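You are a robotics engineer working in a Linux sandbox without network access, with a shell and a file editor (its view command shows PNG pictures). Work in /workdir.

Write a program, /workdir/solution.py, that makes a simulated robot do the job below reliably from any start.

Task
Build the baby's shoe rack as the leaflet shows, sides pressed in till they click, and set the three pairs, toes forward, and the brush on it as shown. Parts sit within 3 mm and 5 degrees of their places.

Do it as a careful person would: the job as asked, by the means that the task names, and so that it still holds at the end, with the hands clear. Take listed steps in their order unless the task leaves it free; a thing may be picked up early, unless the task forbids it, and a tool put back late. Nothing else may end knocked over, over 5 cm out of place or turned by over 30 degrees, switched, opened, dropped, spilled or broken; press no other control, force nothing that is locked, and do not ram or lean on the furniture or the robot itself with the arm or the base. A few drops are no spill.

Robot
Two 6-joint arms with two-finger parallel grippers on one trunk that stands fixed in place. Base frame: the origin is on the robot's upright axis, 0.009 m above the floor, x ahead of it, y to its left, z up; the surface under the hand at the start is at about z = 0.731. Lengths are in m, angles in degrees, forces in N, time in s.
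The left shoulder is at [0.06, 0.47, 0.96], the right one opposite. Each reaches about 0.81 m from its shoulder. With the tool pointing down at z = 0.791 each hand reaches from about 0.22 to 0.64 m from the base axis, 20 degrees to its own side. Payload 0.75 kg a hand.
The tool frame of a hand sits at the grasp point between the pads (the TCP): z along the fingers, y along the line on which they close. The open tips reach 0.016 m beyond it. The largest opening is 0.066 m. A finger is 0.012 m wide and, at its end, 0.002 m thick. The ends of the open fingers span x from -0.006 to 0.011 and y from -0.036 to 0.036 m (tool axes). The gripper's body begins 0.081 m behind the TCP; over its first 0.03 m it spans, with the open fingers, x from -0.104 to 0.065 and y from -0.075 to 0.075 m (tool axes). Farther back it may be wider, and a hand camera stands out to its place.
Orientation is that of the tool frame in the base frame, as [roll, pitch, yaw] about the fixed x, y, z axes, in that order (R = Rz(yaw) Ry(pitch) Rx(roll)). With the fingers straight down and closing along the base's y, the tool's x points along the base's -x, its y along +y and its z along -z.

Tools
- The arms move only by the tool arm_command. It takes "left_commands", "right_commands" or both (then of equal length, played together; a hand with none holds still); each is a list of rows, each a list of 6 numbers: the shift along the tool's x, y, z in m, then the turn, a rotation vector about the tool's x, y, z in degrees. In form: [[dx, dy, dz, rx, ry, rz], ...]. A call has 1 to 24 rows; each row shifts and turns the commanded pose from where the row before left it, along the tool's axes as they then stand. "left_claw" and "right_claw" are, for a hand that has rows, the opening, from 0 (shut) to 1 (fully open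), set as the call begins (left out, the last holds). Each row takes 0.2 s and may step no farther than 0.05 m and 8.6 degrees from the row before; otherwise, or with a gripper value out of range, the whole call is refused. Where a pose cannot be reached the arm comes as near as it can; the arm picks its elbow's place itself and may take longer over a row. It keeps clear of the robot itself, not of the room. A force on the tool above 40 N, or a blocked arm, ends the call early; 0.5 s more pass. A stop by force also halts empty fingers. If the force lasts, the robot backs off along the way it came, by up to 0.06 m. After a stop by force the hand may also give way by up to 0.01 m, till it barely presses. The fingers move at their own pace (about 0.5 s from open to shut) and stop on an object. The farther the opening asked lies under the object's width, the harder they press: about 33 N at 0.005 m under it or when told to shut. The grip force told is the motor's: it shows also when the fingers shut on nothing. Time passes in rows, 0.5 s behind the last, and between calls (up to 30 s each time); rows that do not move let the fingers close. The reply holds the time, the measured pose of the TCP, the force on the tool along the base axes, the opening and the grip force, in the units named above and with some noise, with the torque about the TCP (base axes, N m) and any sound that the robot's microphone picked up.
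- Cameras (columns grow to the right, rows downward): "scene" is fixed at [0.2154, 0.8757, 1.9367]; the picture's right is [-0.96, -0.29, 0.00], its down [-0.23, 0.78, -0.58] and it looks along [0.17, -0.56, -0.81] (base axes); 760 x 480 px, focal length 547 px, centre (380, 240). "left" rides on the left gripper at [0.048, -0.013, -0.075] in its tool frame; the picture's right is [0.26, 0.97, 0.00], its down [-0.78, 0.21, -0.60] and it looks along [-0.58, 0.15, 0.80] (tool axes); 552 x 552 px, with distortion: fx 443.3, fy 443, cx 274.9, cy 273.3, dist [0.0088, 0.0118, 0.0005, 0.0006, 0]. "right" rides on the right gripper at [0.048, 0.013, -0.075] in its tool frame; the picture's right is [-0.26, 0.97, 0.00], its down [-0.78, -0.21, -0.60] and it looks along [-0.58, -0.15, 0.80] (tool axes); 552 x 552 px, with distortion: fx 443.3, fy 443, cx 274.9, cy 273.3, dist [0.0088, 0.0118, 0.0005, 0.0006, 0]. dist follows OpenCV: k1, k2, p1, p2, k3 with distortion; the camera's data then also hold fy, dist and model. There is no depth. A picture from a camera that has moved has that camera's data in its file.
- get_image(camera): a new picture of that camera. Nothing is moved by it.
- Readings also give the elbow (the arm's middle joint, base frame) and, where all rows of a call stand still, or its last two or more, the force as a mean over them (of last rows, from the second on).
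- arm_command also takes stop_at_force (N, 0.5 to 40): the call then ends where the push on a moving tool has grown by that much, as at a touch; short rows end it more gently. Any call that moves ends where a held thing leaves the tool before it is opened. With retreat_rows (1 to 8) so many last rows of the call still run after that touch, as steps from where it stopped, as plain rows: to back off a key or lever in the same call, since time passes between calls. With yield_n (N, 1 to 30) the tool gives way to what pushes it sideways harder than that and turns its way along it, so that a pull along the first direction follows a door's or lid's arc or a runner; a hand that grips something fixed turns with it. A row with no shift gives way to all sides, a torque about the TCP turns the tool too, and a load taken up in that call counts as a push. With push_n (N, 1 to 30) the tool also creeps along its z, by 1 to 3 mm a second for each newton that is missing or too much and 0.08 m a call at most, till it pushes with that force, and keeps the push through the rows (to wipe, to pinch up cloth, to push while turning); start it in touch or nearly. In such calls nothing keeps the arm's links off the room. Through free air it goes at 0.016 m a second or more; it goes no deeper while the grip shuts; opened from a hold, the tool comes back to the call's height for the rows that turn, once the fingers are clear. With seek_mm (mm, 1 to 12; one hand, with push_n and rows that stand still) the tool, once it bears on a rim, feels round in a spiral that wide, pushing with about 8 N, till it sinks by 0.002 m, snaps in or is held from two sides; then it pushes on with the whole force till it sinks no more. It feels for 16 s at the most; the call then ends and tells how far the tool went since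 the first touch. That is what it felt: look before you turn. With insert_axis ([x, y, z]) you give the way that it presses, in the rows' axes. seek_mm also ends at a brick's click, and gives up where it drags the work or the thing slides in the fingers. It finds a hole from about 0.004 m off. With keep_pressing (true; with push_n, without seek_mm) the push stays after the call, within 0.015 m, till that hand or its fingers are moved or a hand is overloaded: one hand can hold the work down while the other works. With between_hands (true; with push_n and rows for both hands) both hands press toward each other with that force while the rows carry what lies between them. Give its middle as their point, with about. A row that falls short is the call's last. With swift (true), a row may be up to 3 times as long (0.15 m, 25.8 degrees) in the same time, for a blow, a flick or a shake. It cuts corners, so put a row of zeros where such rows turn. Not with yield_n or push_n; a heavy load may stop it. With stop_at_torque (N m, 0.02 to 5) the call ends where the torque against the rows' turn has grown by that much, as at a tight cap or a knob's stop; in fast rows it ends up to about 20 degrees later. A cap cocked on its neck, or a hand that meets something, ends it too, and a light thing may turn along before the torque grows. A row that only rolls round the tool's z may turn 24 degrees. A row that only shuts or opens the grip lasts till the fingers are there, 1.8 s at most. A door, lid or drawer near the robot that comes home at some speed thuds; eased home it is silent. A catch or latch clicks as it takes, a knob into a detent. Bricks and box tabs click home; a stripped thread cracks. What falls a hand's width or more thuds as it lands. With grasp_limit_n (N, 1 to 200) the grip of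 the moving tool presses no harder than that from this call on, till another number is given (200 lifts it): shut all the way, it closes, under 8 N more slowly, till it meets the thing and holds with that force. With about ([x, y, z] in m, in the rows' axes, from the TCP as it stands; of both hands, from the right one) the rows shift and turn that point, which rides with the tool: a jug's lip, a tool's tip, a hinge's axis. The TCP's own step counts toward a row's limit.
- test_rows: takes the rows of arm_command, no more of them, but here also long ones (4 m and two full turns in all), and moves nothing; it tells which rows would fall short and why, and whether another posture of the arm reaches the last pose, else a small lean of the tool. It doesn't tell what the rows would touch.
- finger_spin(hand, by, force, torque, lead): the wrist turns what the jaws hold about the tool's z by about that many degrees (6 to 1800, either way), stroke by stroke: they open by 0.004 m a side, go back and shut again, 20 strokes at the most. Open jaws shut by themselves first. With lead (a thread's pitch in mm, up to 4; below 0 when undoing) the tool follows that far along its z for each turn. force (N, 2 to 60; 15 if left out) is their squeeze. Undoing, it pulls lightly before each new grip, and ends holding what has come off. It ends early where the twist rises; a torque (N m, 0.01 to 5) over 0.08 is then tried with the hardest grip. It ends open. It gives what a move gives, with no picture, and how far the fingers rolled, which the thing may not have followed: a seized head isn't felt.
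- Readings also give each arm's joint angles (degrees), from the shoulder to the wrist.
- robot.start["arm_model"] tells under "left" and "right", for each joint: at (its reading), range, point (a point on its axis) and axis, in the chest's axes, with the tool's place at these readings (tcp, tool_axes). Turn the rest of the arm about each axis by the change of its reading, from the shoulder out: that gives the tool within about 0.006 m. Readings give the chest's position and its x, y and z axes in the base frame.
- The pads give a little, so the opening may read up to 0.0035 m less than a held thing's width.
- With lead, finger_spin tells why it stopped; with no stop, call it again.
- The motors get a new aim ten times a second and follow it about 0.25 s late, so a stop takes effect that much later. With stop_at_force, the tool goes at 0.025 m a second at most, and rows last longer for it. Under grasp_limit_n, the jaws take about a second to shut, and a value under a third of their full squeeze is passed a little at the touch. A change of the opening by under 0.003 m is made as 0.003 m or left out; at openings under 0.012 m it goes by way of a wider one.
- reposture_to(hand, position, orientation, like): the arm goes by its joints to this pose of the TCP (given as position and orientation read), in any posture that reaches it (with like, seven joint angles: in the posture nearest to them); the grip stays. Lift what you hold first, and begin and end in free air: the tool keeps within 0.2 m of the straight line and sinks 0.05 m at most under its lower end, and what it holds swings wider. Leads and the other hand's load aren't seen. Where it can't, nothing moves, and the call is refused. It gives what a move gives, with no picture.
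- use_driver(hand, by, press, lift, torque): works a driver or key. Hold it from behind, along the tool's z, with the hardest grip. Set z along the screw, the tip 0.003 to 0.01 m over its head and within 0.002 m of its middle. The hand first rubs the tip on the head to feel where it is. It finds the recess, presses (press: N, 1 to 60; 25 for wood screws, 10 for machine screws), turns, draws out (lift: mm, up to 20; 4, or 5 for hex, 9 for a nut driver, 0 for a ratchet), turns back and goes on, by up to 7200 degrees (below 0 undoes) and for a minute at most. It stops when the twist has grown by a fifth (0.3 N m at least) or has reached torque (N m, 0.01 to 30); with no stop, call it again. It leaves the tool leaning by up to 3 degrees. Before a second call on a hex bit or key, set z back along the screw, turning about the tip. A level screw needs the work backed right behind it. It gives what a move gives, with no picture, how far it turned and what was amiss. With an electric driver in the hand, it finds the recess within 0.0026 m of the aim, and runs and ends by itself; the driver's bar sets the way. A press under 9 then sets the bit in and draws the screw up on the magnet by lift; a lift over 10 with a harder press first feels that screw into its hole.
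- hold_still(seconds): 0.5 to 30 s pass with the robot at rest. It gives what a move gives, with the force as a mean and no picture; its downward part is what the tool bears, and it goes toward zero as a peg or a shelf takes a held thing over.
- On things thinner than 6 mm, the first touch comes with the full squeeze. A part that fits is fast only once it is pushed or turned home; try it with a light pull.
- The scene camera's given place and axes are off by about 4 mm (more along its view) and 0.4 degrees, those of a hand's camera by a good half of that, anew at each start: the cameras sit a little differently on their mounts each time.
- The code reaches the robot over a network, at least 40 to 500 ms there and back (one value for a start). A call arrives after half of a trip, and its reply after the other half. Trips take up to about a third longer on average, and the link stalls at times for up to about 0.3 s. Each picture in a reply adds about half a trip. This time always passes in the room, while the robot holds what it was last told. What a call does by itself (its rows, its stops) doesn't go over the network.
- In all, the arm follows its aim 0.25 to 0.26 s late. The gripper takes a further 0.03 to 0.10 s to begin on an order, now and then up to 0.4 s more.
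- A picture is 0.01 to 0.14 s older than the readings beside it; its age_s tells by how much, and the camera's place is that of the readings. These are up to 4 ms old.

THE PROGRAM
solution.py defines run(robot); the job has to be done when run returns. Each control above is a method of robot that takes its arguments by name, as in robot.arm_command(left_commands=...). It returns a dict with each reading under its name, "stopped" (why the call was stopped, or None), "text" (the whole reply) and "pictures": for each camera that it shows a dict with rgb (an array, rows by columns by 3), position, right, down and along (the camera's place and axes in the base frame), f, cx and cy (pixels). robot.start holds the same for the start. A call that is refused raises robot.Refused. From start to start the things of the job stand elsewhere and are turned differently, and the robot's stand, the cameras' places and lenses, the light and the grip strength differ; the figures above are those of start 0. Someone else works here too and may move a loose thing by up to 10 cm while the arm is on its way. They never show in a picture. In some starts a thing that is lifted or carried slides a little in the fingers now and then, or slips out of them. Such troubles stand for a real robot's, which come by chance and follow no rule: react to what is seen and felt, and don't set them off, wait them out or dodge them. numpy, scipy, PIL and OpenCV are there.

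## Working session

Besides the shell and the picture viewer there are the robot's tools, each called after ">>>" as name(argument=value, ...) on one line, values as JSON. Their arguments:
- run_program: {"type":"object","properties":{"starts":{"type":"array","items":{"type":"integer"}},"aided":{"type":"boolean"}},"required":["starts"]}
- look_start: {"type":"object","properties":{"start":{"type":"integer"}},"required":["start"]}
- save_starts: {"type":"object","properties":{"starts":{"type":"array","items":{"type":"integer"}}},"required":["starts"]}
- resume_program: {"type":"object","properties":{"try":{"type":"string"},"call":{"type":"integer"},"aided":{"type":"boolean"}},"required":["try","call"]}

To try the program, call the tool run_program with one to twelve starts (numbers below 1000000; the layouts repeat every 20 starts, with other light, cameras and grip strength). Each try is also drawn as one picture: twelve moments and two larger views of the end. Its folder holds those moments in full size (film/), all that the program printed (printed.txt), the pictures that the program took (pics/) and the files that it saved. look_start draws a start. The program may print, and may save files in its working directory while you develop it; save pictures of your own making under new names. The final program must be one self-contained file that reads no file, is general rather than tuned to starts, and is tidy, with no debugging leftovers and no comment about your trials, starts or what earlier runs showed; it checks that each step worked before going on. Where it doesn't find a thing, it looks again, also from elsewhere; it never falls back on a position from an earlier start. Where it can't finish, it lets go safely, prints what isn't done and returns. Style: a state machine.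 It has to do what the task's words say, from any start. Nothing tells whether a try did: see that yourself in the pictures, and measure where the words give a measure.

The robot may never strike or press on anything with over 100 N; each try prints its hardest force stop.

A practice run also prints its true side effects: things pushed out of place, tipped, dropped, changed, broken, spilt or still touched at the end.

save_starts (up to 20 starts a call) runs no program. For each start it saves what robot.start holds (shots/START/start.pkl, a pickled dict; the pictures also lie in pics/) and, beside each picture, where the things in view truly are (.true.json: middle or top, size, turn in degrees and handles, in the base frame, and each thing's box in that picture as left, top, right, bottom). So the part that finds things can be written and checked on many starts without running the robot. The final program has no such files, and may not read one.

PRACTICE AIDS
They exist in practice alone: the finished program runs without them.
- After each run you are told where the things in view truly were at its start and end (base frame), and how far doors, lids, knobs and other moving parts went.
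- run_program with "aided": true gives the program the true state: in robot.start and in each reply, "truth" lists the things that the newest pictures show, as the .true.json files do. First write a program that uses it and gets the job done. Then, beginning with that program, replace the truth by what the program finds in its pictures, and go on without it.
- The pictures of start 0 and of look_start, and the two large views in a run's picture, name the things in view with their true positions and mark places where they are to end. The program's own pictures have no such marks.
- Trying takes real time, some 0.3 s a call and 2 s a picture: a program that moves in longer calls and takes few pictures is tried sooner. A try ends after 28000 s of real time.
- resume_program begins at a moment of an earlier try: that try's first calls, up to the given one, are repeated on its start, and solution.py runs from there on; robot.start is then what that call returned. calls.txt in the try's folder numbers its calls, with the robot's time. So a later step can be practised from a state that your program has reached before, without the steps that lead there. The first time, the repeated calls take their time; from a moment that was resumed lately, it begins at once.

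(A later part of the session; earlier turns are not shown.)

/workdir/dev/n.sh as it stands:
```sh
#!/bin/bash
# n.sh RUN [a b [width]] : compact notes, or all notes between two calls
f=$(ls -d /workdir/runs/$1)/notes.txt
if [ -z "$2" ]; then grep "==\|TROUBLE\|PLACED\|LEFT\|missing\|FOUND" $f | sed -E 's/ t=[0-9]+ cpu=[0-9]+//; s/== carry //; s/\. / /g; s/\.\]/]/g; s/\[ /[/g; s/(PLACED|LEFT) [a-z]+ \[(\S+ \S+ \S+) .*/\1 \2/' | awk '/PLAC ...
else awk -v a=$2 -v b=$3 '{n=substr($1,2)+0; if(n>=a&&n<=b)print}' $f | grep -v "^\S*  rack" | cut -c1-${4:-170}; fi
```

```bash
cd /workdir; cat src/75_plan.py
```

```text
# ---------------------------------------------------------------- planning

APPROACH, STANDOFF = 60.0, 120.0
DETOUR = 3.5
MOST_SHIFTS = 6


class Slot:
    """A place on the plinth; `depth` is how far a part runs between others on its way down into it.

    A bar may also enter its notches a little rolled, which keeps the fingers off the tier behind it.
    """

    def __init__(self, shape, x, y, z, depth):
        self.shape, self.depth = shape, depth
        turns = (0, np.pi) if shape in REVERSIBLE else (0,)
        rolls = np.array([0, 4.5, -4.5, 9, -9] if shape in BARS else [0]) * DEG
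        self.poses = [shift(x, y, z) @ turn(2, angle) for angle in turns]
        self.entries = [pose @ shift(z=10 + 7 * abs(roll)) @ turn(0, roll) @ shift(z=-10)
                        for roll in rolls for pose in self.poses]

    def nearest(self, pose):
        return max(self.poses, key=lambda goal: goal[:3, 0] @ pose[:3, 0])

    def error(self, pose):
        """How far a pose on the plinth is from this place, in millimetres; 5 degrees count as 3 mm."""
        offset, box = inverse(self.nearest(pose)) @ pose, corners(self.shape.bounds)
        moved = apply(offset, box) - box
        return max(norm(moved.mean(0)), 0.6 * norm(to_twist(offset)[3:]) / DEG, 0.7 * np.abs(moved[:, 2]).max())


def bar_slots(shape, notches):
    return [Slot(shape, 0, NOTCH_Y[notch], TIER[notch // 4] - 16, 16) for notch in notches]


def pair_slots(paint, x, y, z):
    return [Slot(SHOES[paint, curve], x - 24.4 * curve, y, z, 15) for curve in (1, -1)]


STEPS = [[Slot(SIDE, x, 0, GROOVE_FLOOR, PLINTH_TOP - GROOVE_FLOOR) for x in (-GROOVE_X, GROOVE_X)],
         bar_slots(SLAT, (0, 1, 2, 4, 5, 6)),
         bar_slots(RAIL, (3, 7)),
         pair_slots(RED, -50, -76.5, TIER[0]) + pair_slots(YELLOW, 50, -76.5, TIER[0]),
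         pair_slots(TEAL, -50, 53.5, TIER[1]),
         [Slot(BRUSH, 50, 52, TIER[1], 2)]]


def by_cost(options):
    return sorted(options, key=lambda option: option.cost)


def grasps_of(shape, face, width, top, depth, contacts, most_roll=90, crosswise=False):
    """Ways to hold a part that lies on a face; a contact is (place along the part, place across it, cost).

    The hand may lean along the part. It may also roll round it, which gives more reach: then one
    fingertip bears low on the near face and the other finger on the far upper edge. Once lifted, the
    part mostly turns square to the fingers.
    """
    grasps, frame = [], inverse(resting(shape, face)) @ turn(2, 90 * DEG * long_axis(shape))
    for (along, across, cost), flip, lean, roll in itertools.product(
            contacts, (0, 180), range(-60, 61, 10), (0, 8, -8, 16, -16, 24, -24, 30, -30, 36, -36, 42, -42)):
        sin, cos = abs(np.sin(roll * DEG)), np.cos(roll * DEG)
        low = max(top - (depth + width * sin) / cos, 1.7 + 6 * sin + 5.1 * cos * abs(np.sin(lean * DEG)))
        overlap = (top - low) * cos - width * sin
        if abs(roll) <= most_roll and overlap > 2:
            gap = width / cos + overlap * max(0, sin / cos - 0.1)
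            section = frame @ shift(along, across) @ turn(2, (flip + 90 * crosswise) * DEG)
            rolled = shift(0, -np.sign(roll) * width / 2, low) @ turn(0, roll * DEG) @ shift(y=np.sign(roll) * gap / 2)
            hand = turn(1, (180 + lean) * DEG) @ shift(*-FINGERTIP)
            square = Record(width=width, tool=section @ shift(z=top - overlap) @ hand, cost=cost + (lean / 30) ** 2,
                            face=face, up=frame[:3, 2], roll=0, firm=abs(roll) <= 16 and cost < 3)
            grasp = Record(width=gap, tool=section @ rolled @ hand, cost=square.cost + (abs(roll) / 8) ** 1.5,
                           face=face, up=square.up, roll=roll, firm=square.firm)
            square.outcomes, grasp.outcomes = [square], [square] if abs(roll) <= 8 else [square, grasp]
            grasps.append(grasp)
    return grasps


@functools.cache
def grasps_for(shape, face):
    """All the ways to hold a part that lies on a face, handiest first."""
    if shape is SIDE:
        across = 27.5 * (2 - face)
        kinds = [(40, 10, 9, [(-30, across, 0), (-62, across, 3)], 8)] if face else \
            [(10, 95, 23, [(34, 0, 0), (16, 0, 1), (55, 0, 1.5)], 0)]
    elif shape is SLAT:
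        kinds = [(16, 16, 9, [(x, 0, abs(x) / 20) for x in (0, 30, -30, 65, -65, 92, -92, 118, -118)])]
    elif shape is RAIL:
        kinds = [(*((16, 32), (32, 16))[face % 2], 10, [(x, 0, abs(x) / 15) for x in (0, 25, -25, 55, -55, 90, -90)])]
    elif shape is BRUSH:
        deep = ((22, 26, 8), (26, 22, 11), (22, 26, 21), (26, 22, 11))[face]
        shallow = ((22, 26, 5.5), (26, 22, 4.4), (20, 26, 5.5), (26, 22, 4.4))[face]
        kinds = [(*size, [(y, 0, cost + abs(y) / 16) for y in (0, 16, -16, 32, -32)])
                 for size, cost in ((deep, 0), (shallow, 8))]
    elif face % 2:
        kinds = [(19, 37, 21, [(-25, 4.5 * (2 - face), 0)], 16)]
    elif face:
        kinds = [(30, 28, 13, [(along, 0, 0) for along in (27, 38)], 16)]
    else:
        kinds = [(28.5, 24, 13, [(12, 0, 0), (27, 0, 1), (38, 0, 3)], 16), (35, 16, 8, [(-21, 0, 6)], 8),
                 (4.5, 29, 11, [(25, across, 4) for across in (12.5, -12.5)])]
    return by_cost(grasp for kind in kinds for grasp in grasps_of(shape, face, *kind))


@functools.cache
def touches_for(shape, face, end):
    """All the ways to set a finger just off one end (0 or 1) of a part that lies on a face.

    The tip of its pad has to be foremost, for the rest of a finger is slippery. The other finger stays clear.
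    """
    frame, touches = inverse(resting(shape, face)) @ turn(2, (end + long_axis(shape) / 2) * np.pi), []
    box, body = apply(inverse(frame), corners(shape.bounds)), Obstacles([(shape.solids, np.eye(4))])
    contact = frame @ shift(box[:, 0].min())
    for gap, lean, roll, spin in itertools.product((26, 52), (5, 15, 30), range(-54, 55, 9), range(0, 360, 15)):
        hand = turn(0, roll * DEG) @ turn(1, (180 - lean) * DEG) @ turn(2, spin * DEG)
        finger = apply(hand, finger_points(FINGER_HULL[:8], gap)[int(hand[0, 1] > 0)])
        foremost = finger[:, 0].argmax()
        tool = contact @ shift(-4, 2 * np.sign(roll), 5) @ shift(*-finger[foremost, :2], -finger[:, 2].min()) @ hand
        if abs(hand[0, 1]) > 0.55 and foremost in (0, 2) \
                and body.distance(apply(tool, np.vstack(finger_points(FINGER_SKIN, gap)))).min() > 3.9:
            touch = Record(width=gap, tool=tool, up=frame[:3, :3] @ unit(UP - hand[:3, 2]), contact=contact,
                           length=np.ptp(box[:, 0]), cost=abs(lean - 15) / 10 + abs(roll) / 25 + 2 - 2 * abs(hand[0, 1]))
            touch.outcomes = [touch]
            touches.append(touch)
    return by_cost(touches)


# Round one of a side's teeth, with the fingertips on the floors of the notches: this can't slip in a push.
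TOOTH_GRASPS = by_cost(grasps_of(SIDE, 0, 15, 95, 6, [(36, 0, 0)], 0, True))


def stance(arm, pose, grasp, obstacles, height=APPROACH):
    """What it costs an arm to take or leave a part in a pose, how far to open and the way off; None if it can't."""
    tool, solve = pose @ grasp.tool, arm.tool.solver()
    low, top = solve(tool), pose[:3, :3] @ grasp.up
    way = UP if top[2] > 0.98 else top
    high = None if low is None else solve(shift(*height * way) @ tool)
    if high is None or np.abs(high - low).max() > 45 * DEG:
        return None
    fingers, body = clearance(arm, low, grasp.width + 4, obstacles)
    if fingers < 1.5 or body < 4:
        return None
    margin, play = max((min(play, 4, 1.3 * clearance(arm, low, grasp.width + 2 * play, obstacles)[0]), play)
                       for play in (2, 3, 4.5, 7))
    fingers, above = np.min([clearance(arm, q, grasp.width + 2 * play, obstacles) for q in ((low + high) / 2, high)], 0)
    if fingers < 2 or above < 4:
        return None
    body = min(body, *clearance(arm, high, OPEN, obstacles))
    strain = (max(0, 45 - high[2] / DEG, 60 - low[2] / DEG) / 22) ** 2 + max(0, 25 - min(low[4], high[4]) / DEG) / 15
    return Record(arm=arm, grasp=grasp, pose=pose, play=play, gap=grasp.width + 2 * play, way=way, height=height, q=low,
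                  cost=grasp.cost / 2 + 0.6 * (4 - margin) + max(0, 20 - body) / 10 + strain + 8 * norm(way - top))


def stances(room, poses, grasps, obstacles, slack=2.5, limit=np.inf):
    """The stances that cost at most `slack` more than the cheapest, in the order of their cost."""
    found = []
    for grasp, arm, pose in itertools.product(grasps, room.arms, poses):
        if grasp.cost / 2 > limit:
            break
        option = stance(arm, pose, grasp, obstacles)
        if option:
            found.append(option)
            limit = min(limit, option.cost + slack)
    return by_cost(option for option in found if option.cost <= limit)


def takes_of(room, part):
    """The ways to take a part, or the way in which it is held."""
    arm = room.holder_of(part)
    if arm:
        hold = Record(width=arm.grasp.width, tool=inverse(part.local), cost=0, firm=arm.grasp.firm, up=arm.grasp.up)
        hold.outcomes = [hold]
        return [Record(arm=arm, cost=0, grasp=hold)]
    grasps = [copy.copy(grasp) for grasp in grasps_for(part.shape, part.face)]
    for grasp in grasps:
        grasp.cost += 3 * sum(norm(grasp.tool[:3, 2] - failed.tool[:3, 2]) < 0.1 for failed in part.failed_grasps)
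    return stances(room, [part.pose], by_cost(grasps), room.obstacles([part]))


def best_pair(firsts, poses, obstacles, limit=np.inf):
    """The cheapest (cost, first, second) that joins a stance to one with the same hold in one of the poses."""
    best = (limit, None, None)
    for first in firsts:
        square, *others = first.grasp.outcomes
        for pose in poses if first.cost + square.cost / 2 < best[0] else ():
            second = stance(first.arm, pose, square, obstacles)
            if second and first.cost + second.cost < best[0] \
                    and all(stance(first.arm, pose, grasp, obstacles) for grasp in others):
                best = (first.cost + second.cost, first, second)
    return best


def resting_spots(room, part, on_rack):
    """Yields free places where a part can wait: on the table, or also on the plinth or a tier."""
    filled = sum(other.slot is not None for other in room.pieces)
    plinth, uniform = room.plinth.pose, room.random.uniform
    others = Obstacles(room.solids([part]))
    rest = resting(part.shape, part.face)
    outline = apply(rest, skin(part.shape))
    outline[:, 2] = np.maximum(outline[:, 2], 14)
    for attempt in range(4000):
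        flip = turn(2, np.pi * room.random.integers(2))
        if on_rack and attempt % 3 == 0 and filled < 2:
            pose = plinth @ shift(uniform(-50, 50), 0, PLINTH_TOP) @ turn(2, uniform(-90, 90) * DEG) @ flip
            room_needed = 12
        elif on_rack and attempt % 3 == 0 and filled >= 10:
            y, z = ((-80, TIER[0]), (50, TIER[1]))[attempt % 2]
            pose, room_needed = plinth @ shift(uniform(-85, 85), y, z) @ turn(2, uniform(-35, 35) * DEG) @ flip, 3
        else:
            pose = shift(uniform(250, 680), uniform(-600, 640)) @ turn(2, uniform(0, np.pi)) @ flip
            room_needed = 12 if room.inland(apply(pose, outline)).min() > 25 else np.inf
        if others.distance(apply(pose, outline)).min() > room_needed:
            yield pose @ rest


def move_of(kind, part, cost, take, leave, slot=None):
    return Record(kind=kind, part=part, cost=cost, take=take, leave=leave, slot=slot)


def plan_move(room, part, slot):
    """The move that brings a part to a slot, or to a spot from which it can be brought there, if any."""
    obstacles, takes = room.obstacles([part]), takes_of(room, part)
    goals = [room.plinth.pose @ pose for pose in slot.entries]
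    cost, take, leave = best_pair([take for take in takes if take.grasp.firm], goals, obstacles)
    move = take and move_of("carry", part, cost, take, leave, slot)
    if takes and cost > DETOUR + takes[0].cost:
        leaves = stances(room, goals, [grasp for grasp in grasps_for(part.shape, 0)
                                       if grasp.firm and not grasp.roll], obstacles)
        for spot in itertools.islice(resting_spots(room, part, True), 150 if leaves else 0):
            usable = [take for take in takes[:40] if take.grasp.firm or spot[2, 3] < 20]
            there, take, leave = best_pair(usable, [spot], obstacles, cost - DETOUR - leaves[0].cost)
            if take:
                onward, final, _ = best_pair(leaves[:40], [spot], obstacles, cost - DETOUR - there)
                if final:
                    cost = there + onward + DETOUR
                    move = move_of("carry", part, cost, take, leave)
    return move


def hand_skin(tool, gap):
    """Centres and radii of spheres round a hand."""
    fingers = np.vstack(finger_points(FINGER_SKIN[::2], gap))
    return apply(tool, np.vstack([GRIPPER[:, :3], fingers])), np.r_[GRIPPER[:, 3], np.full(len(fingers), 2)]


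def arms_apart(*meeting):
    """The least room between the arms in two stances, truly and by their readings."""
    return min(between(*(how.arm.spheres(how.q) for how in meeting)),
               between(*(hand_skin(shift(*SHOULDER[how.arm.hand]) @ links(how.q)[6], how.gap) for how in meeting)))


def meetings(room, part, giver, hold, grasp):
    """Yields (cost, giver's stance, taker's stance) for places over the table where the hands can meet."""
    obstacles, outline, random = room.obstacles([part]), skin(part.shape), room.random
    facing = Rotation.align_vectors([[0.3, -giver.sign, -1], [0.3, giver.sign, -1]],
                                    [hold.tool[:3, 2], grasp.tool[:3, 2]])[0]
    turns = Rotation.from_rotvec(random.normal(0, [0.2, 0.3, 0.5], (40, 3))) * facing
    for pose in stack_poses(random.uniform([300, -260, 70], [540, 260, 260], (40, 3)), turns):
        give = stance(giver, pose, hold, obstacles, STANDOFF)
        get = give and stance(room.other(giver), pose, grasp, obstacles, STANDOFF)
        points = apply(pose, outline)
        if get and obstacles.distance(points).min() > 30 and room.inland(points).mean() > 110 \
                and arms_apart(give, get) > 16:
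            yield give.cost + get.cost + pose[2, 3] / 150 + 2 * abs(give.way[2] - get.way[2]), give, get


def plan_hand_over(room, part):
    """The move that passes an overturned part to the other hand, which holds it a quarter turn nearer upright."""
    grasps = [grasp for face in ((1, 3) if part.face == 2 else (0,)) for grasp in grasps_for(part.shape, face)
              if not grasp.roll and grasp.width > 5]
    pairs = sorted(itertools.product(takes_of(room, part)[:80], grasps), key=lambda pair: pair[0].cost + pair[1].cost / 2)
    pairs = ((take, grasp) for take, grasp in pairs
             if between(*(hand_skin(each.tool, each.width + 24) for each in (take.grasp.outcomes[0], grasp))) > 24)
    move = None
    for count, (take, grasp) in enumerate(itertools.islice(pairs, 300)):
        for cost, give, get in meetings(room, part, take.arm, take.grasp.outcomes[0], grasp):
            if not move or take.cost + cost < move.cost:
                move = move_of("hand_over", part, take.cost + cost, take, give)
                move.get = get
        if move and count > 40:
            break
    return move


def future_obstacles(room, part):
    """The obstacles with the rack as it will stand when a part's turn has come."""
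    last = max(i for i, step in enumerate(STEPS) if any(slot.shape is part.shape for slot in step))
    return room.obstacles([part], [(slot.shape.solids, room.plinth.pose @ slot.poses[0])
                                   for step in STEPS[:last + 1] for slot in step])


def effort(room, part, pose, obstacles, limit=np.inf):
    """What it costs at least to take a part from a pose."""
    grasps = grasps_for(part.shape, part.face)
    return min((take.cost for take in stances(room, [pose], grasps, obstacles, 0, limit)), default=np.inf)


def gets_walled_in(room, part):
    later = effort(room, part, part.pose, future_obstacles(room, part))
    return later > 1.5 and later > effort(room, part, part.pose, room.obstacles([part])) + 1.2


def plan_parking(room, part):
    """The move that brings a part to a spot on the table where it will be easy to take, if any."""
    obstacles, later, takes = room.obstacles([part]), future_obstacles(room, part), takes_of(room, part)
    cost, move = np.inf, None
    for spot in itertools.islice(resting_spots(room, part, False), 200 if takes else 0):
        there, take, leave = best_pair(takes[:40], [spot], obstacles, cost)
        onward = 2 * effort(room, part, spot, later, min(3, (cost - there) / 2)) if take else np.inf
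        if there + onward < cost:
            cost = there + onward
            move = move_of("carry", part, cost, take, leave)
    return move


def pushed(pose, touch, way):
    """Where a part comes to lie when a fingertip pushes one of its ends along a way: it swings like a trailer."""
    contact = pose @ touch.contact
    slant = np.arctan2(way @ contact[:3, 1], way @ contact[:3, 0])
    later = 2 * np.arctan(np.tan(slant / 2) * np.exp(1.5 * norm(way) / touch.length))
    return shift(*way) @ contact @ turn(2, slant - later) @ inverse(touch.contact)


def plan_push(room, part):
    """The move that pushes a part over the table by one end, to where it is easier to take, if any."""
    obstacles, later = room.obstacles([part]), future_obstacles(room, part)
    others, outline, middle = Obstacles(room.solids([part])[1:]), skin(part.shape), [middle_of(part.shape)]
    near = min(6, others.distance(apply(part.pose, outline)).min() - 1)
    brink = min(25, room.inland(apply(part.pose, middle))[0] - 3)
    now, cost, move = min(12, effort(room, part, part.pose, later)), np.inf, None
    for end in (0, 1):
        touches = stances(room, [part.pose], touches_for(part.shape, part.face, end), obstacles)[:60]
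        for share, slant in itertools.product((0.2, 0.33, 0.46), (0, 9, -9, 17, -17)) if touches else ():
            touch = touches[0].grasp
            way = share * touch.length * (part.pose @ touch.contact @ turn(2, slant * DEG))[:3, 0] * [1, 1, 0]
            poses = [pushed(part.pose, touch, step * way) for step in np.linspace(0.15, 1, 7)]
            if min(others.distance(apply(pose, outline)).min() for pose in poses) > near \
                    and room.inland(apply(poses[-1], middle))[0] >= brink:
                there, take, leave = best_pair(touches, [shift(*way) @ part.pose], obstacles)
                smooth = take and np.abs(take.q - leave.q).max() < 45 * DEG
                total = there / 2 + 4 * share + effort(room, part, poses[-1], later, now - 1) if smooth else np.inf
                if total < cost:
                    cost, move = total, move_of("push", part, total, take, leave)
    return move


def over_plinth(room, part):
    points = apply(part.relative(room.plinth)[0], skin(part.shape))
    return ((np.abs(points[:, :2]) < PLINTH.bounds[3:5] - 4).all(1) & (points[:, 2] > 20)).any()


def astray(room, part):
    """Whether a loose part is overturned, lies on something or is in the way of the rack."""
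    return part.pose[2, 2] < 0.998 or part.pose[2, 3] > 9 or over_plinth(room, part)


def ways_to_free(room, part):
    """Yields what might be done for a part that can't be brought on from where it lies."""
    yield plan_parking(room, part)
    if not takes_of(room, part):
        outline = apply(part.pose, skin(part.shape))
        near = [other for other in room.pieces if other is not part and not other.slot and other.moves < MOST_SHIFTS
                and Obstacles([(other.shape.solids, other.pose)]).distance(outline).min() < 60]
        for other in near:
            if effort(room, part, part.pose, room.obstacles([part, other])) < np.inf:
                yield plan_parking(room, other)
        if part.shape is not SIDE:
            yield plan_push(room, part)
        for other in near:
            yield plan_parking(room, other)


def moves_toward(room, slots):
    """Yields what might be done next toward filling the slots, most urgent first; None where it can't."""
    loose = [part for part in room.pieces if not part.slot]
    due = [part for part in loose if any(slot.shape is part.shape for slot in slots)]
    middle = np.mean([part.home for part in due], 0)
    slots = sorted(slots, key=lambda slot: -norm((room.plinth.pose @ slot.poses[0])[:3, 3] - middle))
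    held = [arm.held for arm in room.arms if arm.held]
    for part in held or sorted((part for part in loose if astray(room, part)), key=lambda part: -part.pose[2, 3]):
        here = part.relative(room.plinth)[0]
        if held and part.setbacks > 1:
            yield plan_parking(room, part)
        if part.face:
            yield plan_hand_over(room, part)
        for slot in sorted(slots, key=lambda slot: min(slot.error(here), 15)):
            if slot.shape is part.shape and not part.face:
                yield plan_move(room, part, slot)
        if held or part.moves < MOST_SHIFTS:
            yield from ways_to_free(room, part)
    if held:
        return
    for part in loose:
        if part.shape is not SIDE and part.moves < MOST_SHIFTS:
            if len(part.failed_grasps) == 3:
                yield plan_push(room, part)
            if gets_walled_in(room, part):
                yield plan_parking(room, part)
    for slot in slots:
        moves = [plan_move(room, part, slot) for part in due if part.shape is slot.shape and not part.face]
        yield min(filter(None, moves), key=lambda move: move.cost, default=None)
    for part in due:
        if part.moves < MOST_SHIFTS:
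            yield from ways_to_free(room, part)
```

```bash
cd /workdir/dev; ls ../runs | tail -8; ./n.sh '038*' 476 560 200 | tail -60
```

```text
033_start156
033_start158
033_start159
034_start151
035_start151
036_start151
037_start151
038_start151
[476] == push t=0 cpu=9 slat 5 left lean-28 roll-13 at[-104. -6. 14.] cost 9.46 from [192. 334. 0.] to [221. 445. 0.]
[478]  view l sl5:0.88/36/0.6 ra11:1.00/20/0.9
[482]  view l sl5:1.00/27/1.4
[485]  home 2 0.31 q2 114
[487] push [ 1.1 -1.7 -1.9] [ 0.15 -0.39 0.68]
[489] push [ 1.1 -2.6 -1.2] [-0.26 -1.46 0.47]
[489] predicted [185.99 438.1 0.02 -0. 0. 109.1 ]
[491]  view l sl5!:0.32/36/1.4
[492]  view r pl0:1.00/50/1.2 si4:1.00/42/0.6 sl8:1.00/6/0.2 sl10:0.98/27/0.7 sl9:0.95/29/0.9 si3:0.97/44/0.5 sl6:0.96/26/0.4 sl7:0.94/30/0.8 ra11:0.98/26/0.2 sl5!:0.64/31/1.6
[494]  view l ra11:0.89/24/1.5 sl5!:0.59/41/1.6
[496]  view l pl0:1.00/12/1.1 ra11:0.99/65/0.7 sl5!:0.59/38/1.6
[496] LEFT slat [-5.31 35.25 0.01 0. 0. 16.48] 19.20
[496] == search t=922
[498]  view l pl0:0.97/10/1.1 ra11:0.99/33/1.2
[500]  view l pl0:0.96/28/0.7 ra11:1.00/34/0.7 si3!:0.92/6/0.1 ra12:1.00/31/0.6
[500] rough slat [188.23 398.27 16.9 ] 0.7623824
[503]  view l ra11:0.99/35/0.7
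[505]  view l ra11:1.00/19/2.1
[507]  view l ra11:0.99/44/1.0
[507] rough slat [188.52 399.96 15.61] 1.4263661
[507] finds (0.89 0.82 True) (0.88 0.82 True) (0.87 0.83 False)
[507] notches [ -0.3 -17.91 0.3 17.91]
[507] FOUND slat [191.21 400.98 0.02 -1.87 -1.97 96.58] face 0
[507] == push t=942 cpu=19 slat 5 left lean-28 roll-13 at[-104. -6. 14.] cost 9.77 from [191. 401. 0.] to [200. 450. 0.]
[509]  view l ra11:0.99/34/0.9 sl5:0.93/46/1.4
[511]  view l ra11:1.00/22/1.0 sl5:0.95/51/1.7
[514]  view l sl5:0.97/27/2.4
[516]  home 1 0.92 q2 127
[518] push [ 1. -2.1 -0.7] [-0.09 -0.28 0.94]
[519] push [ 0.9 -0.6 -1.4] [ 0.44 -0.87 1.02]
[519] predicted [187.58 447.4 0.39 -1.88 -1.03 103.2 ]
[521]  view l sl5!:0.89/24/1.0
[522]  view r pl0:1.00/50/1.1 si4:0.98/42/0.8 sl8:1.00/10/0.1 sl10:0.99/27/0.6 sl9:0.96/29/0.8 si3:0.95/45/0.4 sl6:0.96/26/0.4 sl7:0.91/30/0.5 ra11:0.97/27/0.9 sl5!:0.82/31/0.8
[524]  view l ra11:1.00/6/0.6 sl5!:0.84/35/0.5
[526]  view l ra11:0.94/16/0.8 sl5!:0.92/13/0.5
[528]  view l ra11:1.00/24/0.8 sl5!:0.92/36/0.7
[530]  view l ra11:1.00/27/1.0 sl5:0.99/38/0.5
[530] LEFT slat [-0.25 13.19 0.92 0.66 0.53 3.34] 0.57
[530] == carry t=990 cpu=25 slat 5 left lean10 roll-24 at[-118. 1. 9.] cost 15.66 from [187. 448. 0.] to [445. 422. 0.]
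[532]  view l sl5:0.88/39/3.0 ra11:1.00/34/0.6
[536]  view l pl0:0.95/9/1.2 sl5:1.00/14/1.0
[539]  home 2 0.49 q2 137
[540]  view l sl5:0.99/31/1.8
[541] take hover miss [ 0.07 0.34 -0.61] at grasp [ 0.32 -0.11 0.19 0. 0.28 -0.19] [0.26 0.02 0.8 ]
[542] closed 16.60 of 18.75
[542] in hand [-0.48 -0.16 -0.59 0.03 0.33 -0.06] 3.42 gap 16.60
[544] EXTRA {'stopped': 'stopped in row 8 (left hand): the held thing left the tool; the commanded pose is now the measured one', 'stopped in row 8 (left hand)': 'the held thing left the tool; the com
[544] TROUBLE pick the left arm was stopped: stopped in row 8 (left hand): the held thing left the tool; the commanded pose is now the measured one
```

```bash
cd /workdir; ls shots | tr '\n' ' '; python3 - <<'E'
import json,glob
for s in sorted(glob.glob('shots/*'),key=lambda s:int(s.split('/')[1])):
    f=glob.glob(s+'/pics/*scene*.true.json')
    if not f: continue
    t=json.load(open(f[0]))
    th=t if isinstance(t,list) else t.get('things',t)
    if s.endswith('/11'): print(json.dumps(th[0])[:400])
    out=[]
    for x in th:
        m=x.get('middle') or x.get('top')
        if m and m[0]<0.235 and any(k in x['name'] for k in('slat','rail','shoe','brush')): out.append((x['name'],[round(v*1000) for v in m[:2]],x.get('turn')))
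    print(s,out)
E
```

```text
0 1 10 11 12 13 14 15 16 17 18 19 2 3 4 5 6 7 8 9 shots/0 []
shots/1 []
shots/2 []
shots/3 []
shots/4 []
shots/5 []
shots/6 []
shots/7 []
shots/8 []
shots/9 []
shots/10 []
{"name": "rack plinth", "centre": [0.362, 0.017, 0.754], "size": [0.25, 0.28, 0.016], "yaw": -91.0, "tilt": 0, "foot_top_z": [0.746, 0.762], "box": [291, 182, 422, 290]}
shots/11 []
shots/12 []
shots/13 []
shots/14 []
shots/15 []
shots/16 []
shots/17 []
shots/18 []
shots/19 []
```

```bash
cd /workdir; cat src/70_motion.py
```

```text
# ------------------------------------------------------- moving and looking

OWN_BODY = Obstacles([(FIXTURES[:4], np.eye(4))])


def clearance(arm, q, gap, obstacles, load=None):
    """The free room round the fingers and their load, and that round the rest of the arm.

    The robot keeps its distance from itself by its readings, so these have to leave room too.
    """
    points = np.vstack([*finger_points(FINGER_SKIN, gap), *([] if load is None else [load])])
    centres, radii = arm.spheres(q)
    distance = obstacles.distance(np.vstack([centres, apply(arm.tool.frames(q)[6], points)]))
    fingers, body = distance[len(radii):].min(), (distance[:len(radii)] - radii).min()
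    if centres[:len(GRIPPER), 0].min() < 300:
        read = shift(*SHOULDER[arm.hand]) @ links(q)[6]
        distance = OWN_BODY.distance(apply(read, np.vstack([GRIPPER[:, :3], points[:2 * len(FINGER_SKIN)]])))
        fingers = min(fingers, distance[len(GRIPPER):].min() - 9)
        body = min(body, (distance[:len(GRIPPER)] - GRIPPER[:, 3]).min() - 15)
    return fingers, body


def between(first, second):
    """The least room between two sets of spheres, each given as centres and radii."""
    return (norm(first[0][:, None] - second[0]) - first[1][:, None] - second[1]).min()


def bulk(arm, q):
    """Spheres round an arm and all that its fingers may reach."""
    centres, radii = arm.spheres(q)
    return np.vstack([centres, apply(arm.tool.frames(q)[6], [0, 0, -30])]), np.append(radii, 58)


def leeway_of(arm, gap=OPEN):
    """A function that tells the least free room of an arm in a posture, as things stand now."""
    obstacles, other = arm.room.obstacles([arm.held]), arm.room.other(arm)
    load = apply(arm.held.local, skin(arm.held.shape)) if arm.held else None
    theirs, gap = bulk(other, other.tool.q), arm.gap if arm.held else gap
    return lambda q: min(*clearance(arm, q, gap, obstacles, load), between(bulk(arm, q), theirs) - 15)


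def raised(arm, q, level, retreat):
    """The posture `q` with the tool lifted to a level and drawn in, farther than asked if need be."""
    pose, solve = arm.tool.frames(q)[6], arm.tool.solver(DEG)
    inward = unit((SHOULDER[arm.hand] - pose[:3, 3]) * [1, 1, 0])
    for draw in range(retreat, retreat + 121, 15) if pose[2, 3] < level or retreat else ():
        lifted = solve(shift(*draw * inward + max(level - pose[2, 3], 0) * UP) @ pose)
        if lifted is not None and np.abs(lifted - q).max() < 80 * DEG:
            return lifted
    return q


def detours(arm, ends):
    """Yields pairs of postures to pass between two ends: up, over and down at first, then at random."""
    for retreat, level in itertools.product((0, 100, 220), (0, 100, 140, 180, 230, 280, 340)):
        start, goal = (raised(arm, q, level, retreat) for q in ends)
        yield from ([ends[0], goal], [start, ends[1]], [start, goal])[0 if arm.held and level else 2:]
    random = arm.room.random
    for _ in range(150):
        yield [np.clip(q + random.uniform(0, 0.7) * (arm.rest - q + random.normal(0, 0.4, 6)), JOINT_LOW, JOINT_HIGH)
               for q in ends]


def route(arm, goal, gap=OPEN):
    """A free way to a posture, as low as may be and with a load over the table; None if there is none."""
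    leeway, start = leeway_of(arm, gap), arm.target
    ends = [(arm.tool.frames(q)[6, :3, 3], leeway(q)) for q in (start, goal)]
    brink = arm.held and min(70, *arm.room.inland(np.array([end for end, _ in ends])) - 15)

    def free(q):
        spot = arm.tool.frames(q)[6, :3, 3]
        if arm.held and arm.room.inland(spot[None])[0] < brink:
            return False
        return leeway(q) > min(20, *(room - 2 + 0.15 * norm(spot - end) for end, room in ends))

    for between in detours(arm, (start, goal)) if ends[1][1] > 0 else ():
        stops = [start, *between, goal]
        if all(free(q) for a, b in zip(stops, stops[1:])
               for q in np.linspace(a, b, int(norm((b - a) * [600, 600, 400, 200, 250, 140]) / 22) + 2)[1:]):
            return [b for a, b in zip(stops, stops[1:]) if b is not a for _ in range(2)] or [goal]
    return None


def travel(arm, goal, gap=OPEN):
    """Takes an arm to a posture; empty fingers go to the opening `gap`."""
    path, other = route(arm, goal, gap), arm.room.other(arm)
    if path is None and not other.held and other.target is not other.rest and goal is not arm.rest:
        travel(other, other.rest)
        path = route(arm, goal, gap)
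    if path is None:
        raise Trouble(f"no free way for the {arm.hand} arm")
    if not arm.held and arm.gap > gap + 3:
        arm.grip(gap)
    arm.follow(path, None if arm.held else gap)
    arm.lessons = 0


def clear_way(how):
    """Sends the other arm off if it is idle and near to where a stance would be."""
    other = how.arm.room.other(how.arm)
    if not other.held and between(bulk(how.arm, how.q), bulk(other, other.tool.q)) < 40:
        travel(other, other.rest)


def vantages(arm, targets, distances, count, lowest=35):
    """Yields free postures that aim the hand's camera at one of the targets, with what it would see.

    While one is being looked at, the arm is supposed to be in it.
    """
    random, solve, leeway = arm.room.random, arm.tool.solver(), leeway_of(arm)
    to_tool, postures = inverse(arm.camera.frame.local), []
    for _ in range(60 * count):
        azimuth, roll = random.uniform(-np.pi, np.pi, 2)
        q = solve(shift(*targets[random.integers(len(targets))]) @ turn(2, azimuth)
                  @ turn(1, random.uniform(90 + lowest, 175) * DEG) @ turn(2, roll)
                  @ shift(z=-random.uniform(*distances)) @ turn(0, random.uniform(-20, 4) * DEG) @ to_tool)
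        if q is not None and abs(q[3]) < 100 * DEG and q[4] > 18 * DEG and -95 * DEG < q[0] * arm.sign < 40 * DEG:
            postures.append(q)
            if len(postures) == 2 * count:
                break
    now, view = arm.tool.q, copy.copy(arm.camera.view)
    try:
        for q in itertools.islice((q for q in postures if leeway(q) > 30), count):
            arm.tool.q = q
            view.follow_camera()
            arm.room.hide_robot(view)
            yield q, view
    finally:
        arm.tool.q = now


def foresee(room, view, parts):
    """The belief as it would be after these parts were found in a view."""
    belief = copy.deepcopy(room.belief)
    for part in parts:
        pose, jacobian = part.relative(view.camera.frame)
        if view.shows(apply(pose, corners(part.shape.bounds))):
            edges = expected_edges(view, part.shape, pose, room.bodies(view, [part]))
            if plainness(edges).sum() > 18:
                information = edges.motion.T * plainness(edges) @ edges.motion / (0.4 + 0.01 * len(edges.pixel))
                belief.fuse(jacobian, softening(information, part.shape) @ information, np.zeros(6))
    return belief


def look_from_best(options):
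    """Takes a picture from the best of (score, arm, posture) that can be got to, if any."""
    for _, arm, q in sorted(options, key=lambda option: 0.05 * norm(option[2] - option[1].target) - option[0]):
        path = route(arm, q)
        if path:
            arm.follow(path, OPEN)
            return arm.room.observe(arm.camera)
    return None


def calibrate(arm):
    """Looks at the plinth from many sides, which tells the errors of the arm and its camera."""
    room, views = arm.room, []
    for _ in range(14):
        reach = 0 if len(views) < 2 else 70
        targets = apply(room.plinth.pose, corners([-reach, -reach, 16, reach, reach, 16]))
        options = []
        for q, view in vantages(arm, targets, (340, 430) if len(views) < 2 else (270, 380), 25, 50):
            if arm.tool.pose[2, 3] > 170:
                pose, jacobian = room.plinth.relative(arm.camera.frame)
                seen = plainness(expected_edges(view, PLINTH, pose, [])).sum()
                news = np.linalg.slogdet(jacobian @ room.belief.cov @ jacobian.T + np.diag(np.square(2 * FINE)))
                options.append((min(seen, 100) / 8 + (news[1] if views else 0), arm, q))
        view = look_from_best(options)
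        if view and view.fits[room.plinth] and view.fits[room.plinth].good:
            views.append(view)
        if len(views) == 7:
            return views
    raise Trouble(f"the {arm.hand} camera doesn't find the plinth")


def sweep(room, views, wanted, most, level=15):
    """Adds views until the wanted cells of the map have been seen well enough."""
    plane = np.dstack([MAP, np.full(MAP.shape[:2], level)])[::5, ::5]
    lack = np.maximum(0.5 * wanted[::5, ::5] - sum(room.sight(view, plane) for view in views), 0)
    for _ in range(most):
        if not (lack > 0.2).any():
            break
        options = [(np.minimum(room.sight(view, plane), lack).sum() / 20, arm, q) for arm in room.arms if not arm.held
                   for q, view in vantages(arm, plane[lack > 0.2], (290, 420), 25, 50)
                   if arm.tool.pose[2, 3] > 170 and arm.tool.pose[0, 3] < 640]
        view = look_from_best([option for option in options if option[0] > 0.25])
        if not view:
            break
        views.append(view)
        lack = np.maximum(lack - room.sight(view, plane), 0)
    return views


def look_round(room, points):
    """Takes close views of some points, each from as new a side as can be."""
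    views, middle, size = [], points.mean(0), norm(np.ptp(points, axis=0))

    def worth(view):
        sighted = apply(inverse(view.pose), points)
        pixels, side = view.pixels(sighted), unit(view.pose[:3, 3] - middle)
        bare = cast(view.rays(pixels), room.bodies(view))[0] > sighted[:, 2] - 5
        return 3 * (bare * sample(view.clear, pixels, cv2.INTER_NEAREST)).mean() \
            + min([1] + [norm(side - unit(earlier.pose[:3, 3] - middle)) for earlier in views])

    for _ in range(3):
        view = look_from_best([(worth(view), arm, q) for arm in room.arms if not arm.held
                               for q, view in vantages(arm, [middle], (170 + size / 4, 260 + size / 3), 40, 30)])
        views += [view] if view else []
    return views


def inspect(room, part, tolerance, reference=None, arms=None, most=4):
    """Looks at a part until its pose is known well enough; False if it isn't seen where it should be."""
    size = norm(np.ptp(corners(part.shape.bounds), axis=0))
    targets = apply(part.pose, (skin(part.shape) + 2 * middle_of(part.shape)) / 3)
    seen = misses = 0
    for _ in range(most):
        jacobian, options = part.relative(reference)[1], []
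        for arm in arms or [arm for arm in room.arms if not arm.held]:
            for q, view in vantages(arm, targets, (130 + size / 5, 260 + size / 3), 40, 20):
                belief = foresee(room, view, {part: 0, room.plinth: 0})
                options.append((-np.log(max(scatter(part.shape, jacobian @ belief.cov @ jacobian.T), 0.7 * tolerance)),
                                arm, q))
        view = look_from_best(options)
        fit = view and view.fits[part]
        seen, misses = seen + bool(fit and fit.good), misses + bool(fit and fit.absent)
        if misses > seen + 1 or seen > misses and part.scatter(reference) < tolerance:
            break
    return seen > misses
```

```bash
cd /workdir; python3 - <<'E'
import json,glob
for s in sorted(glob.glob('shots/*'),key=lambda s:int(s.split('/')[1])):
    f=glob.glob(s+'/pics/*scene*.true.json')
    t=json.load(open(f[0]))
    th=t if isinstance(t,list) else t.get('things',t)
    out=[]
    for x in th:
        m=x.get('centre')
        if m and m[0]<0.26 and any(k in x['name'] for k in('slat','rail','shoe','brush')): out.append((x['name'],[round(v*1000) for v in m[:2]],x.get('yaw')))
    print(s,out)
E
cat dev/pu1.py; cat dev/v.py; ls runs/038_start151 | head -30
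```

```text
shots/0 []
shots/1 [('rack slat', [234, 356], -79.0)]
shots/2 [('rack slat', [234, 328], -79.0)]
shots/3 [('pram shoe', [259, -269], 71.0), ('pram shoe', [230, -368], -16.0)]
shots/4 []
shots/5 [('rack slat', [253, 363], -98.0)]
shots/6 [('rack slat', [228, 302], -85.0)]
shots/7 [('rack slat', [225, 313], -91.0)]
shots/8 []
shots/9 []
shots/10 [('rack slat', [209, 364], -83.0), ('rack slat', [246, 356], -82.0)]
shots/11 [('rack slat', [219, 315], -89.0)]
shots/12 [('rack slat', [212, 291], -87.0)]
shots/13 []
shots/14 [('rack slat', [216, 377], -86.0)]
shots/15 []
shots/16 [('pram shoe', [256, -467], -54.0)]
shots/17 []
shots/18 []
shots/19 [('rack slat', [238, 340], -92.0)]
from lib import *
run=sys.argv[1];L=pickle.load(open(f'/workdir/runs/{run}/log.pkl','rb'))
for i,(n,k,r) in enumerate(L[:int(sys.argv[2])]):
    if 'left_position' in r: print(i,n,len(k.get('left_commands',[])),apply(toolpose(r,'left'),FINGERTIP).round(1),r['left_contact_force'],r['left_finger_gap'])
    for t in r.get('truth',[]):
        if 'slat' in t['name'] and t['centre'][0]<.25 and n=='get_image': print('    ',t['centre'],t['yaw'])
import sys,glob,cv2,numpy as np
# v.py RUN scale n n n ...
d=glob.glob(f'/workdir/runs/{sys.argv[1]}*')[0] if not glob.glob(f'/workdir/runs/{sys.argv[1]}') else f'/workdir/runs/{sys.argv[1]}';sc=float(sys.argv[2]);F={int(f[-8:-4]):f for f in glob.glob(d+'/v*.jpg')};ims=[]
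for n in map(int,sys.argv[3:]):
    k=min(F,key=lambda k:abs(k-n));im=cv2.imread(F[k]);im=cv2.resize(im,(552,552*im.shape[0]//im.shape[1]));im=np.pad(im,((0,552-im.shape[0]),(0,0),(0,0)));cv2.putText(im,str(k),(5,25),0,.9,(0,0,255),2);ims.append(im)
c=min(len(ims),3 if len(ims)!=4 else 2) if len(ims)<7 else 4
while len(ims)%c: ims.append(ims[0]*0)
cv2.imwrite('/tmp/a.png',cv2.resize(np.vstack([np.hstack(ims[i:i+c]) for i in range(0,len(ims),c)]),None,fx=sc,fy=sc,interpolation=cv2.INTER_AREA))
calls.txt
end.pkl
film
film.png
job0476.pkl
job0496.pkl
job0507.pkl
job0530.pkl
job0547.pkl
log.pkl
notes.txt
pics
printed.txt
solution.py
v0478.jpg
v0482.jpg
v0491.jpg
v0492.jpg
v0494.jpg
v0496.jpg
v0498.jpg
v0500.jpg
v0503.jpg
v0505.jpg
v0507.jpg
v0509.jpg
v0511.jpg
v0514.jpg
v0521.jpg
v0522.jpg
```

View /workdir/shots/11/pics/000_scene.png

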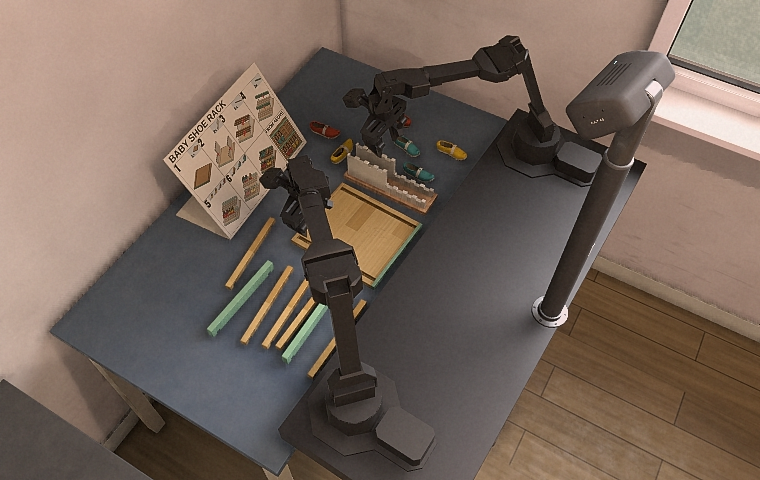

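```bash
cd /workdir; python3 - <<'E'
import json,glob,pickle,os
import numpy as np
for d in sorted(glob.glob('runs/0[23]*_start1??')):
    n=int(d.split('start')[1])
    try: L=pickle.load(open(d+'/log.pkl','rb'))
    except Exception: continue
    if not open(d+'/notes.txt').readline().startswith('[3]'): continue
    r=[x for x in L if x[0]=='get_image'][0][2]
    th=r.get('truth',[])
    pl=[x for x in th if 'plinth' in x['name']]
    t=json.load(open(glob.glob(f'shots/{n%20}/pics/*scene*.true.json')[0])); t=t if isinstance(t,list) else t['things']
    p0=[x for x in t if 'plinth' in x['name']][0]
    sl=sorted([(round(x['centre'][0]*1000),round(x['centre'][1]*1000),x['yaw']) for x in th if 'slat' in x['name'] or 'rail' in x['name']])[:1]
    if pl: print(d[5:], n%20, (np.array(pl[0]['centre'])-p0['centre']).round(3), pl[0]['yaw']-p0['yaw'], sl)
E
```

```text
023_start100 0 [0. 0. 0.] 0.0 [(304, 421, -96.0)]
023_start101 1 [0. 0. 0.] 0.0 [(234, 356, -79.0)]
023_start102 2 [0. 0. 0.] 0.0 [(234, 328, -79.0)]
023_start103 3 [0. 0. 0.] 0.0 [(341, 329, -101.0)]
023_start104 4 [0. 0. 0.] 0.0 [(319, 352, -104.0)]
023_start105 5 [0. 0. 0.] 0.0 [(253, 363, -98.0)]
023_start107 7 [0. 0. 0.] 0.0 [(225, 313, -91.0)]
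023_start108 8 [0. 0. 0.] 0.0 [(276, 327, -84.0)]
025_start110 10 [0. 0. 0.] 0.0 [(209, 364, -83.0)]
025_start111 11 [0. 0. 0.] 0.0 [(183, 331, -87.0)]
025_start113 13 [0. 0. 0.] 0.0 [(279, 291, -83.0)]
025_start114 14 [0. 0. 0.] 0.0 [(216, 377, -86.0)]
025_start115 15 [0. 0. 0.] 0.0 [(265, 391, -86.0)]
025_start117 17 [0. 0. 0.] 0.0 [(299, 363, -96.0)]
026_start111 11 [0. 0. 0.] 0.0 [(183, 331, -87.0)]
026_start113 13 [0. 0. 0.] 0.0 [(279, 291, -83.0)]
026_start117 17 [0. 0. 0.] 0.0 [(299, 363, -96.0)]
026_start118 18 [0. 0. 0.] 0.0 [(267, 291, -74.0)]
027_start111 11 [0. 0. 0.] 0.0 [(183, 331, -87.0)]
027_start113 13 [0. 0. 0.] 0.0 [(279, 291, -83.0)]
027_start117 17 [0. 0. 0.] 0.0 [(299, 363, -96.0)]
027_start118 18 [0. 0. 0.] 0.0 [(267, 291, -74.0)]
030_start100 0 [0. 0. 0.] 0.0 [(304, 421, -96.0)]
030_start104 4 [0. 0. 0.] 0.0 [(319, 352, -104.0)]
030_start111 11 [0. 0. 0.] 0.0 [(183, 331, -87.0)]
030_start113 13 [0. 0. 0.] 0.0 [(279, 291, -83.0)]
030_start114 14 [0. 0. 0.] 0.0 [(216, 377, -86.0)]
030_start117 17 [0. 0. 0.] 0.0 [(299, 363, -96.0)]
031_start104 4 [0. 0. 0.] 0.0 [(319, 352, -104.0)]
031_start111 11 [0. 0. 0.] 0.0 [(183, 331, -87.0)]
031_start120 0 [0. 0. 0.] 0.0 [(304, 421, -96.0)]
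031_start122 2 [0. 0. 0.] 0.0 [(234, 328, -79.0)]
032_start141 1 [0. 0. 0.] 0.0 [(234, 356, -79.0)]
032_start143 3 [0. 0. 0.] 0.0 [(341, 329, -101.0)]
032_start145 5 [0. 0. 0.] 0.0 [(253, 363, -98.0)]
032_start147 7 [0. 0. 0.] 0.0 [(225, 313, -91.0)]
032_start148 8 [0.    0.001 0.   ] 0.0 [(275, 328, -84.0)]
032_start149 9 [0. 0. 0.] 0.0 [(356, 367, -103.0)]
033_start150 10 [0. 0. 0.] 0.0 [(209, 364, -83.0)]
033_start151 11 [0. 0. 0.] 0.0 [(219, 316, -89.0)]
033_start152 12 [0. 0. 0.] 0.0 [(212, 291, -87.0)]
033_start155 15 [0. 0. 0.] 0.0 [(265, 391, -86.0)]
033_start156 16 [0. 0. 0.] 0.0 [(331, 364, -96.0)]
033_start158 18 [0. 0. 0.] 0.0 [(267, 291, -74.0)]
```

```bash
cd /workdir; python3 - <<'E'
import pickle,numpy as np
for d in ['033_start151','031_start111']:
    L=pickle.load(open(f'runs/{d}/log.pkl','rb'));last=None
    for i,(n,k,r) in enumerate(L):
        sl=sorted([(round(x['centre'][0]*1000),round(x['centre'][1]*1000),round(x['centre'][2]*1000),x['yaw']) for x in r.get('truth',[]) if 'slat' in x['name'] and x['centre'][0]<.23])[:1]
        if sl and sl!=last: print(d,i,n,r.get('t'),sl); last=sl
E
```

```text
033_start151 0 reposture_to 2.6 [(219, 316, 754, -89.0)]
033_start151 8 get_image None [(183, 331, 754, -87.0)]
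033_start151 11 get_image None [(219, 316, 754, -89.0)]
033_start151 17 get_image None [(183, 331, 754, -87.0)]
033_start151 19 get_image None [(219, 316, 754, -89.0)]
033_start151 21 get_image None [(183, 331, 754, -87.0)]
033_start151 23 get_image None [(219, 316, 754, -89.0)]
033_start151 26 get_image None [(183, 331, 754, -87.0)]
033_start151 30 get_image None [(219, 316, 754, -89.0)]
033_start151 33 get_image None [(183, 331, 754, -87.0)]
033_start151 36 get_image None [(219, 316, 754, -89.0)]
033_start151 41 get_image None [(183, 331, 754, -87.0)]
033_start151 43 get_image None [(219, 316, 754, -89.0)]
033_start151 54 get_image None [(183, 331, 754, -87.0)]
033_start151 56 get_image None [(219, 316, 754, -89.0)]
033_start151 76 get_image None [(183, 331, 754, -87.0)]
033_start151 80 get_image None [(219, 316, 754, -89.0)]
033_start151 110 get_image None [(183, 331, 754, -87.0)]
033_start151 112 get_image None [(219, 316, 754, -89.0)]
033_start151 128 get_image None [(183, 331, 754, -87.0)]
033_start151 229 get_image None [(219, 316, 754, -89.0)]
033_start151 276 get_image None [(183, 331, 754, -87.0)]
033_start151 288 get_image None [(219, 316, 754, -89.0)]
033_start151 301 get_image None [(183, 331, 754, -87.0)]
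033_start151 309 get_image None [(219, 316, 754, -89.0)]
033_start151 319 get_image None [(183, 331, 754, -87.0)]
033_start151 339 get_image None [(219, 316, 754, -89.0)]
033_start151 351 get_image None [(183, 331, 754, -87.0)]
033_start151 362 get_image None [(219, 316, 754, -89.0)]
033_start151 367 get_image None [(183, 331, 754, -87.0)]
033_start151 486 arm_command 904.6 [(180, 338, 754, -88.0)]
031_start111 0 reposture_to 2.4 [(183, 331, 754, -87.0)]
031_start111 544 arm_command 995.5 [(182, 331, 754, -86.0)]
```

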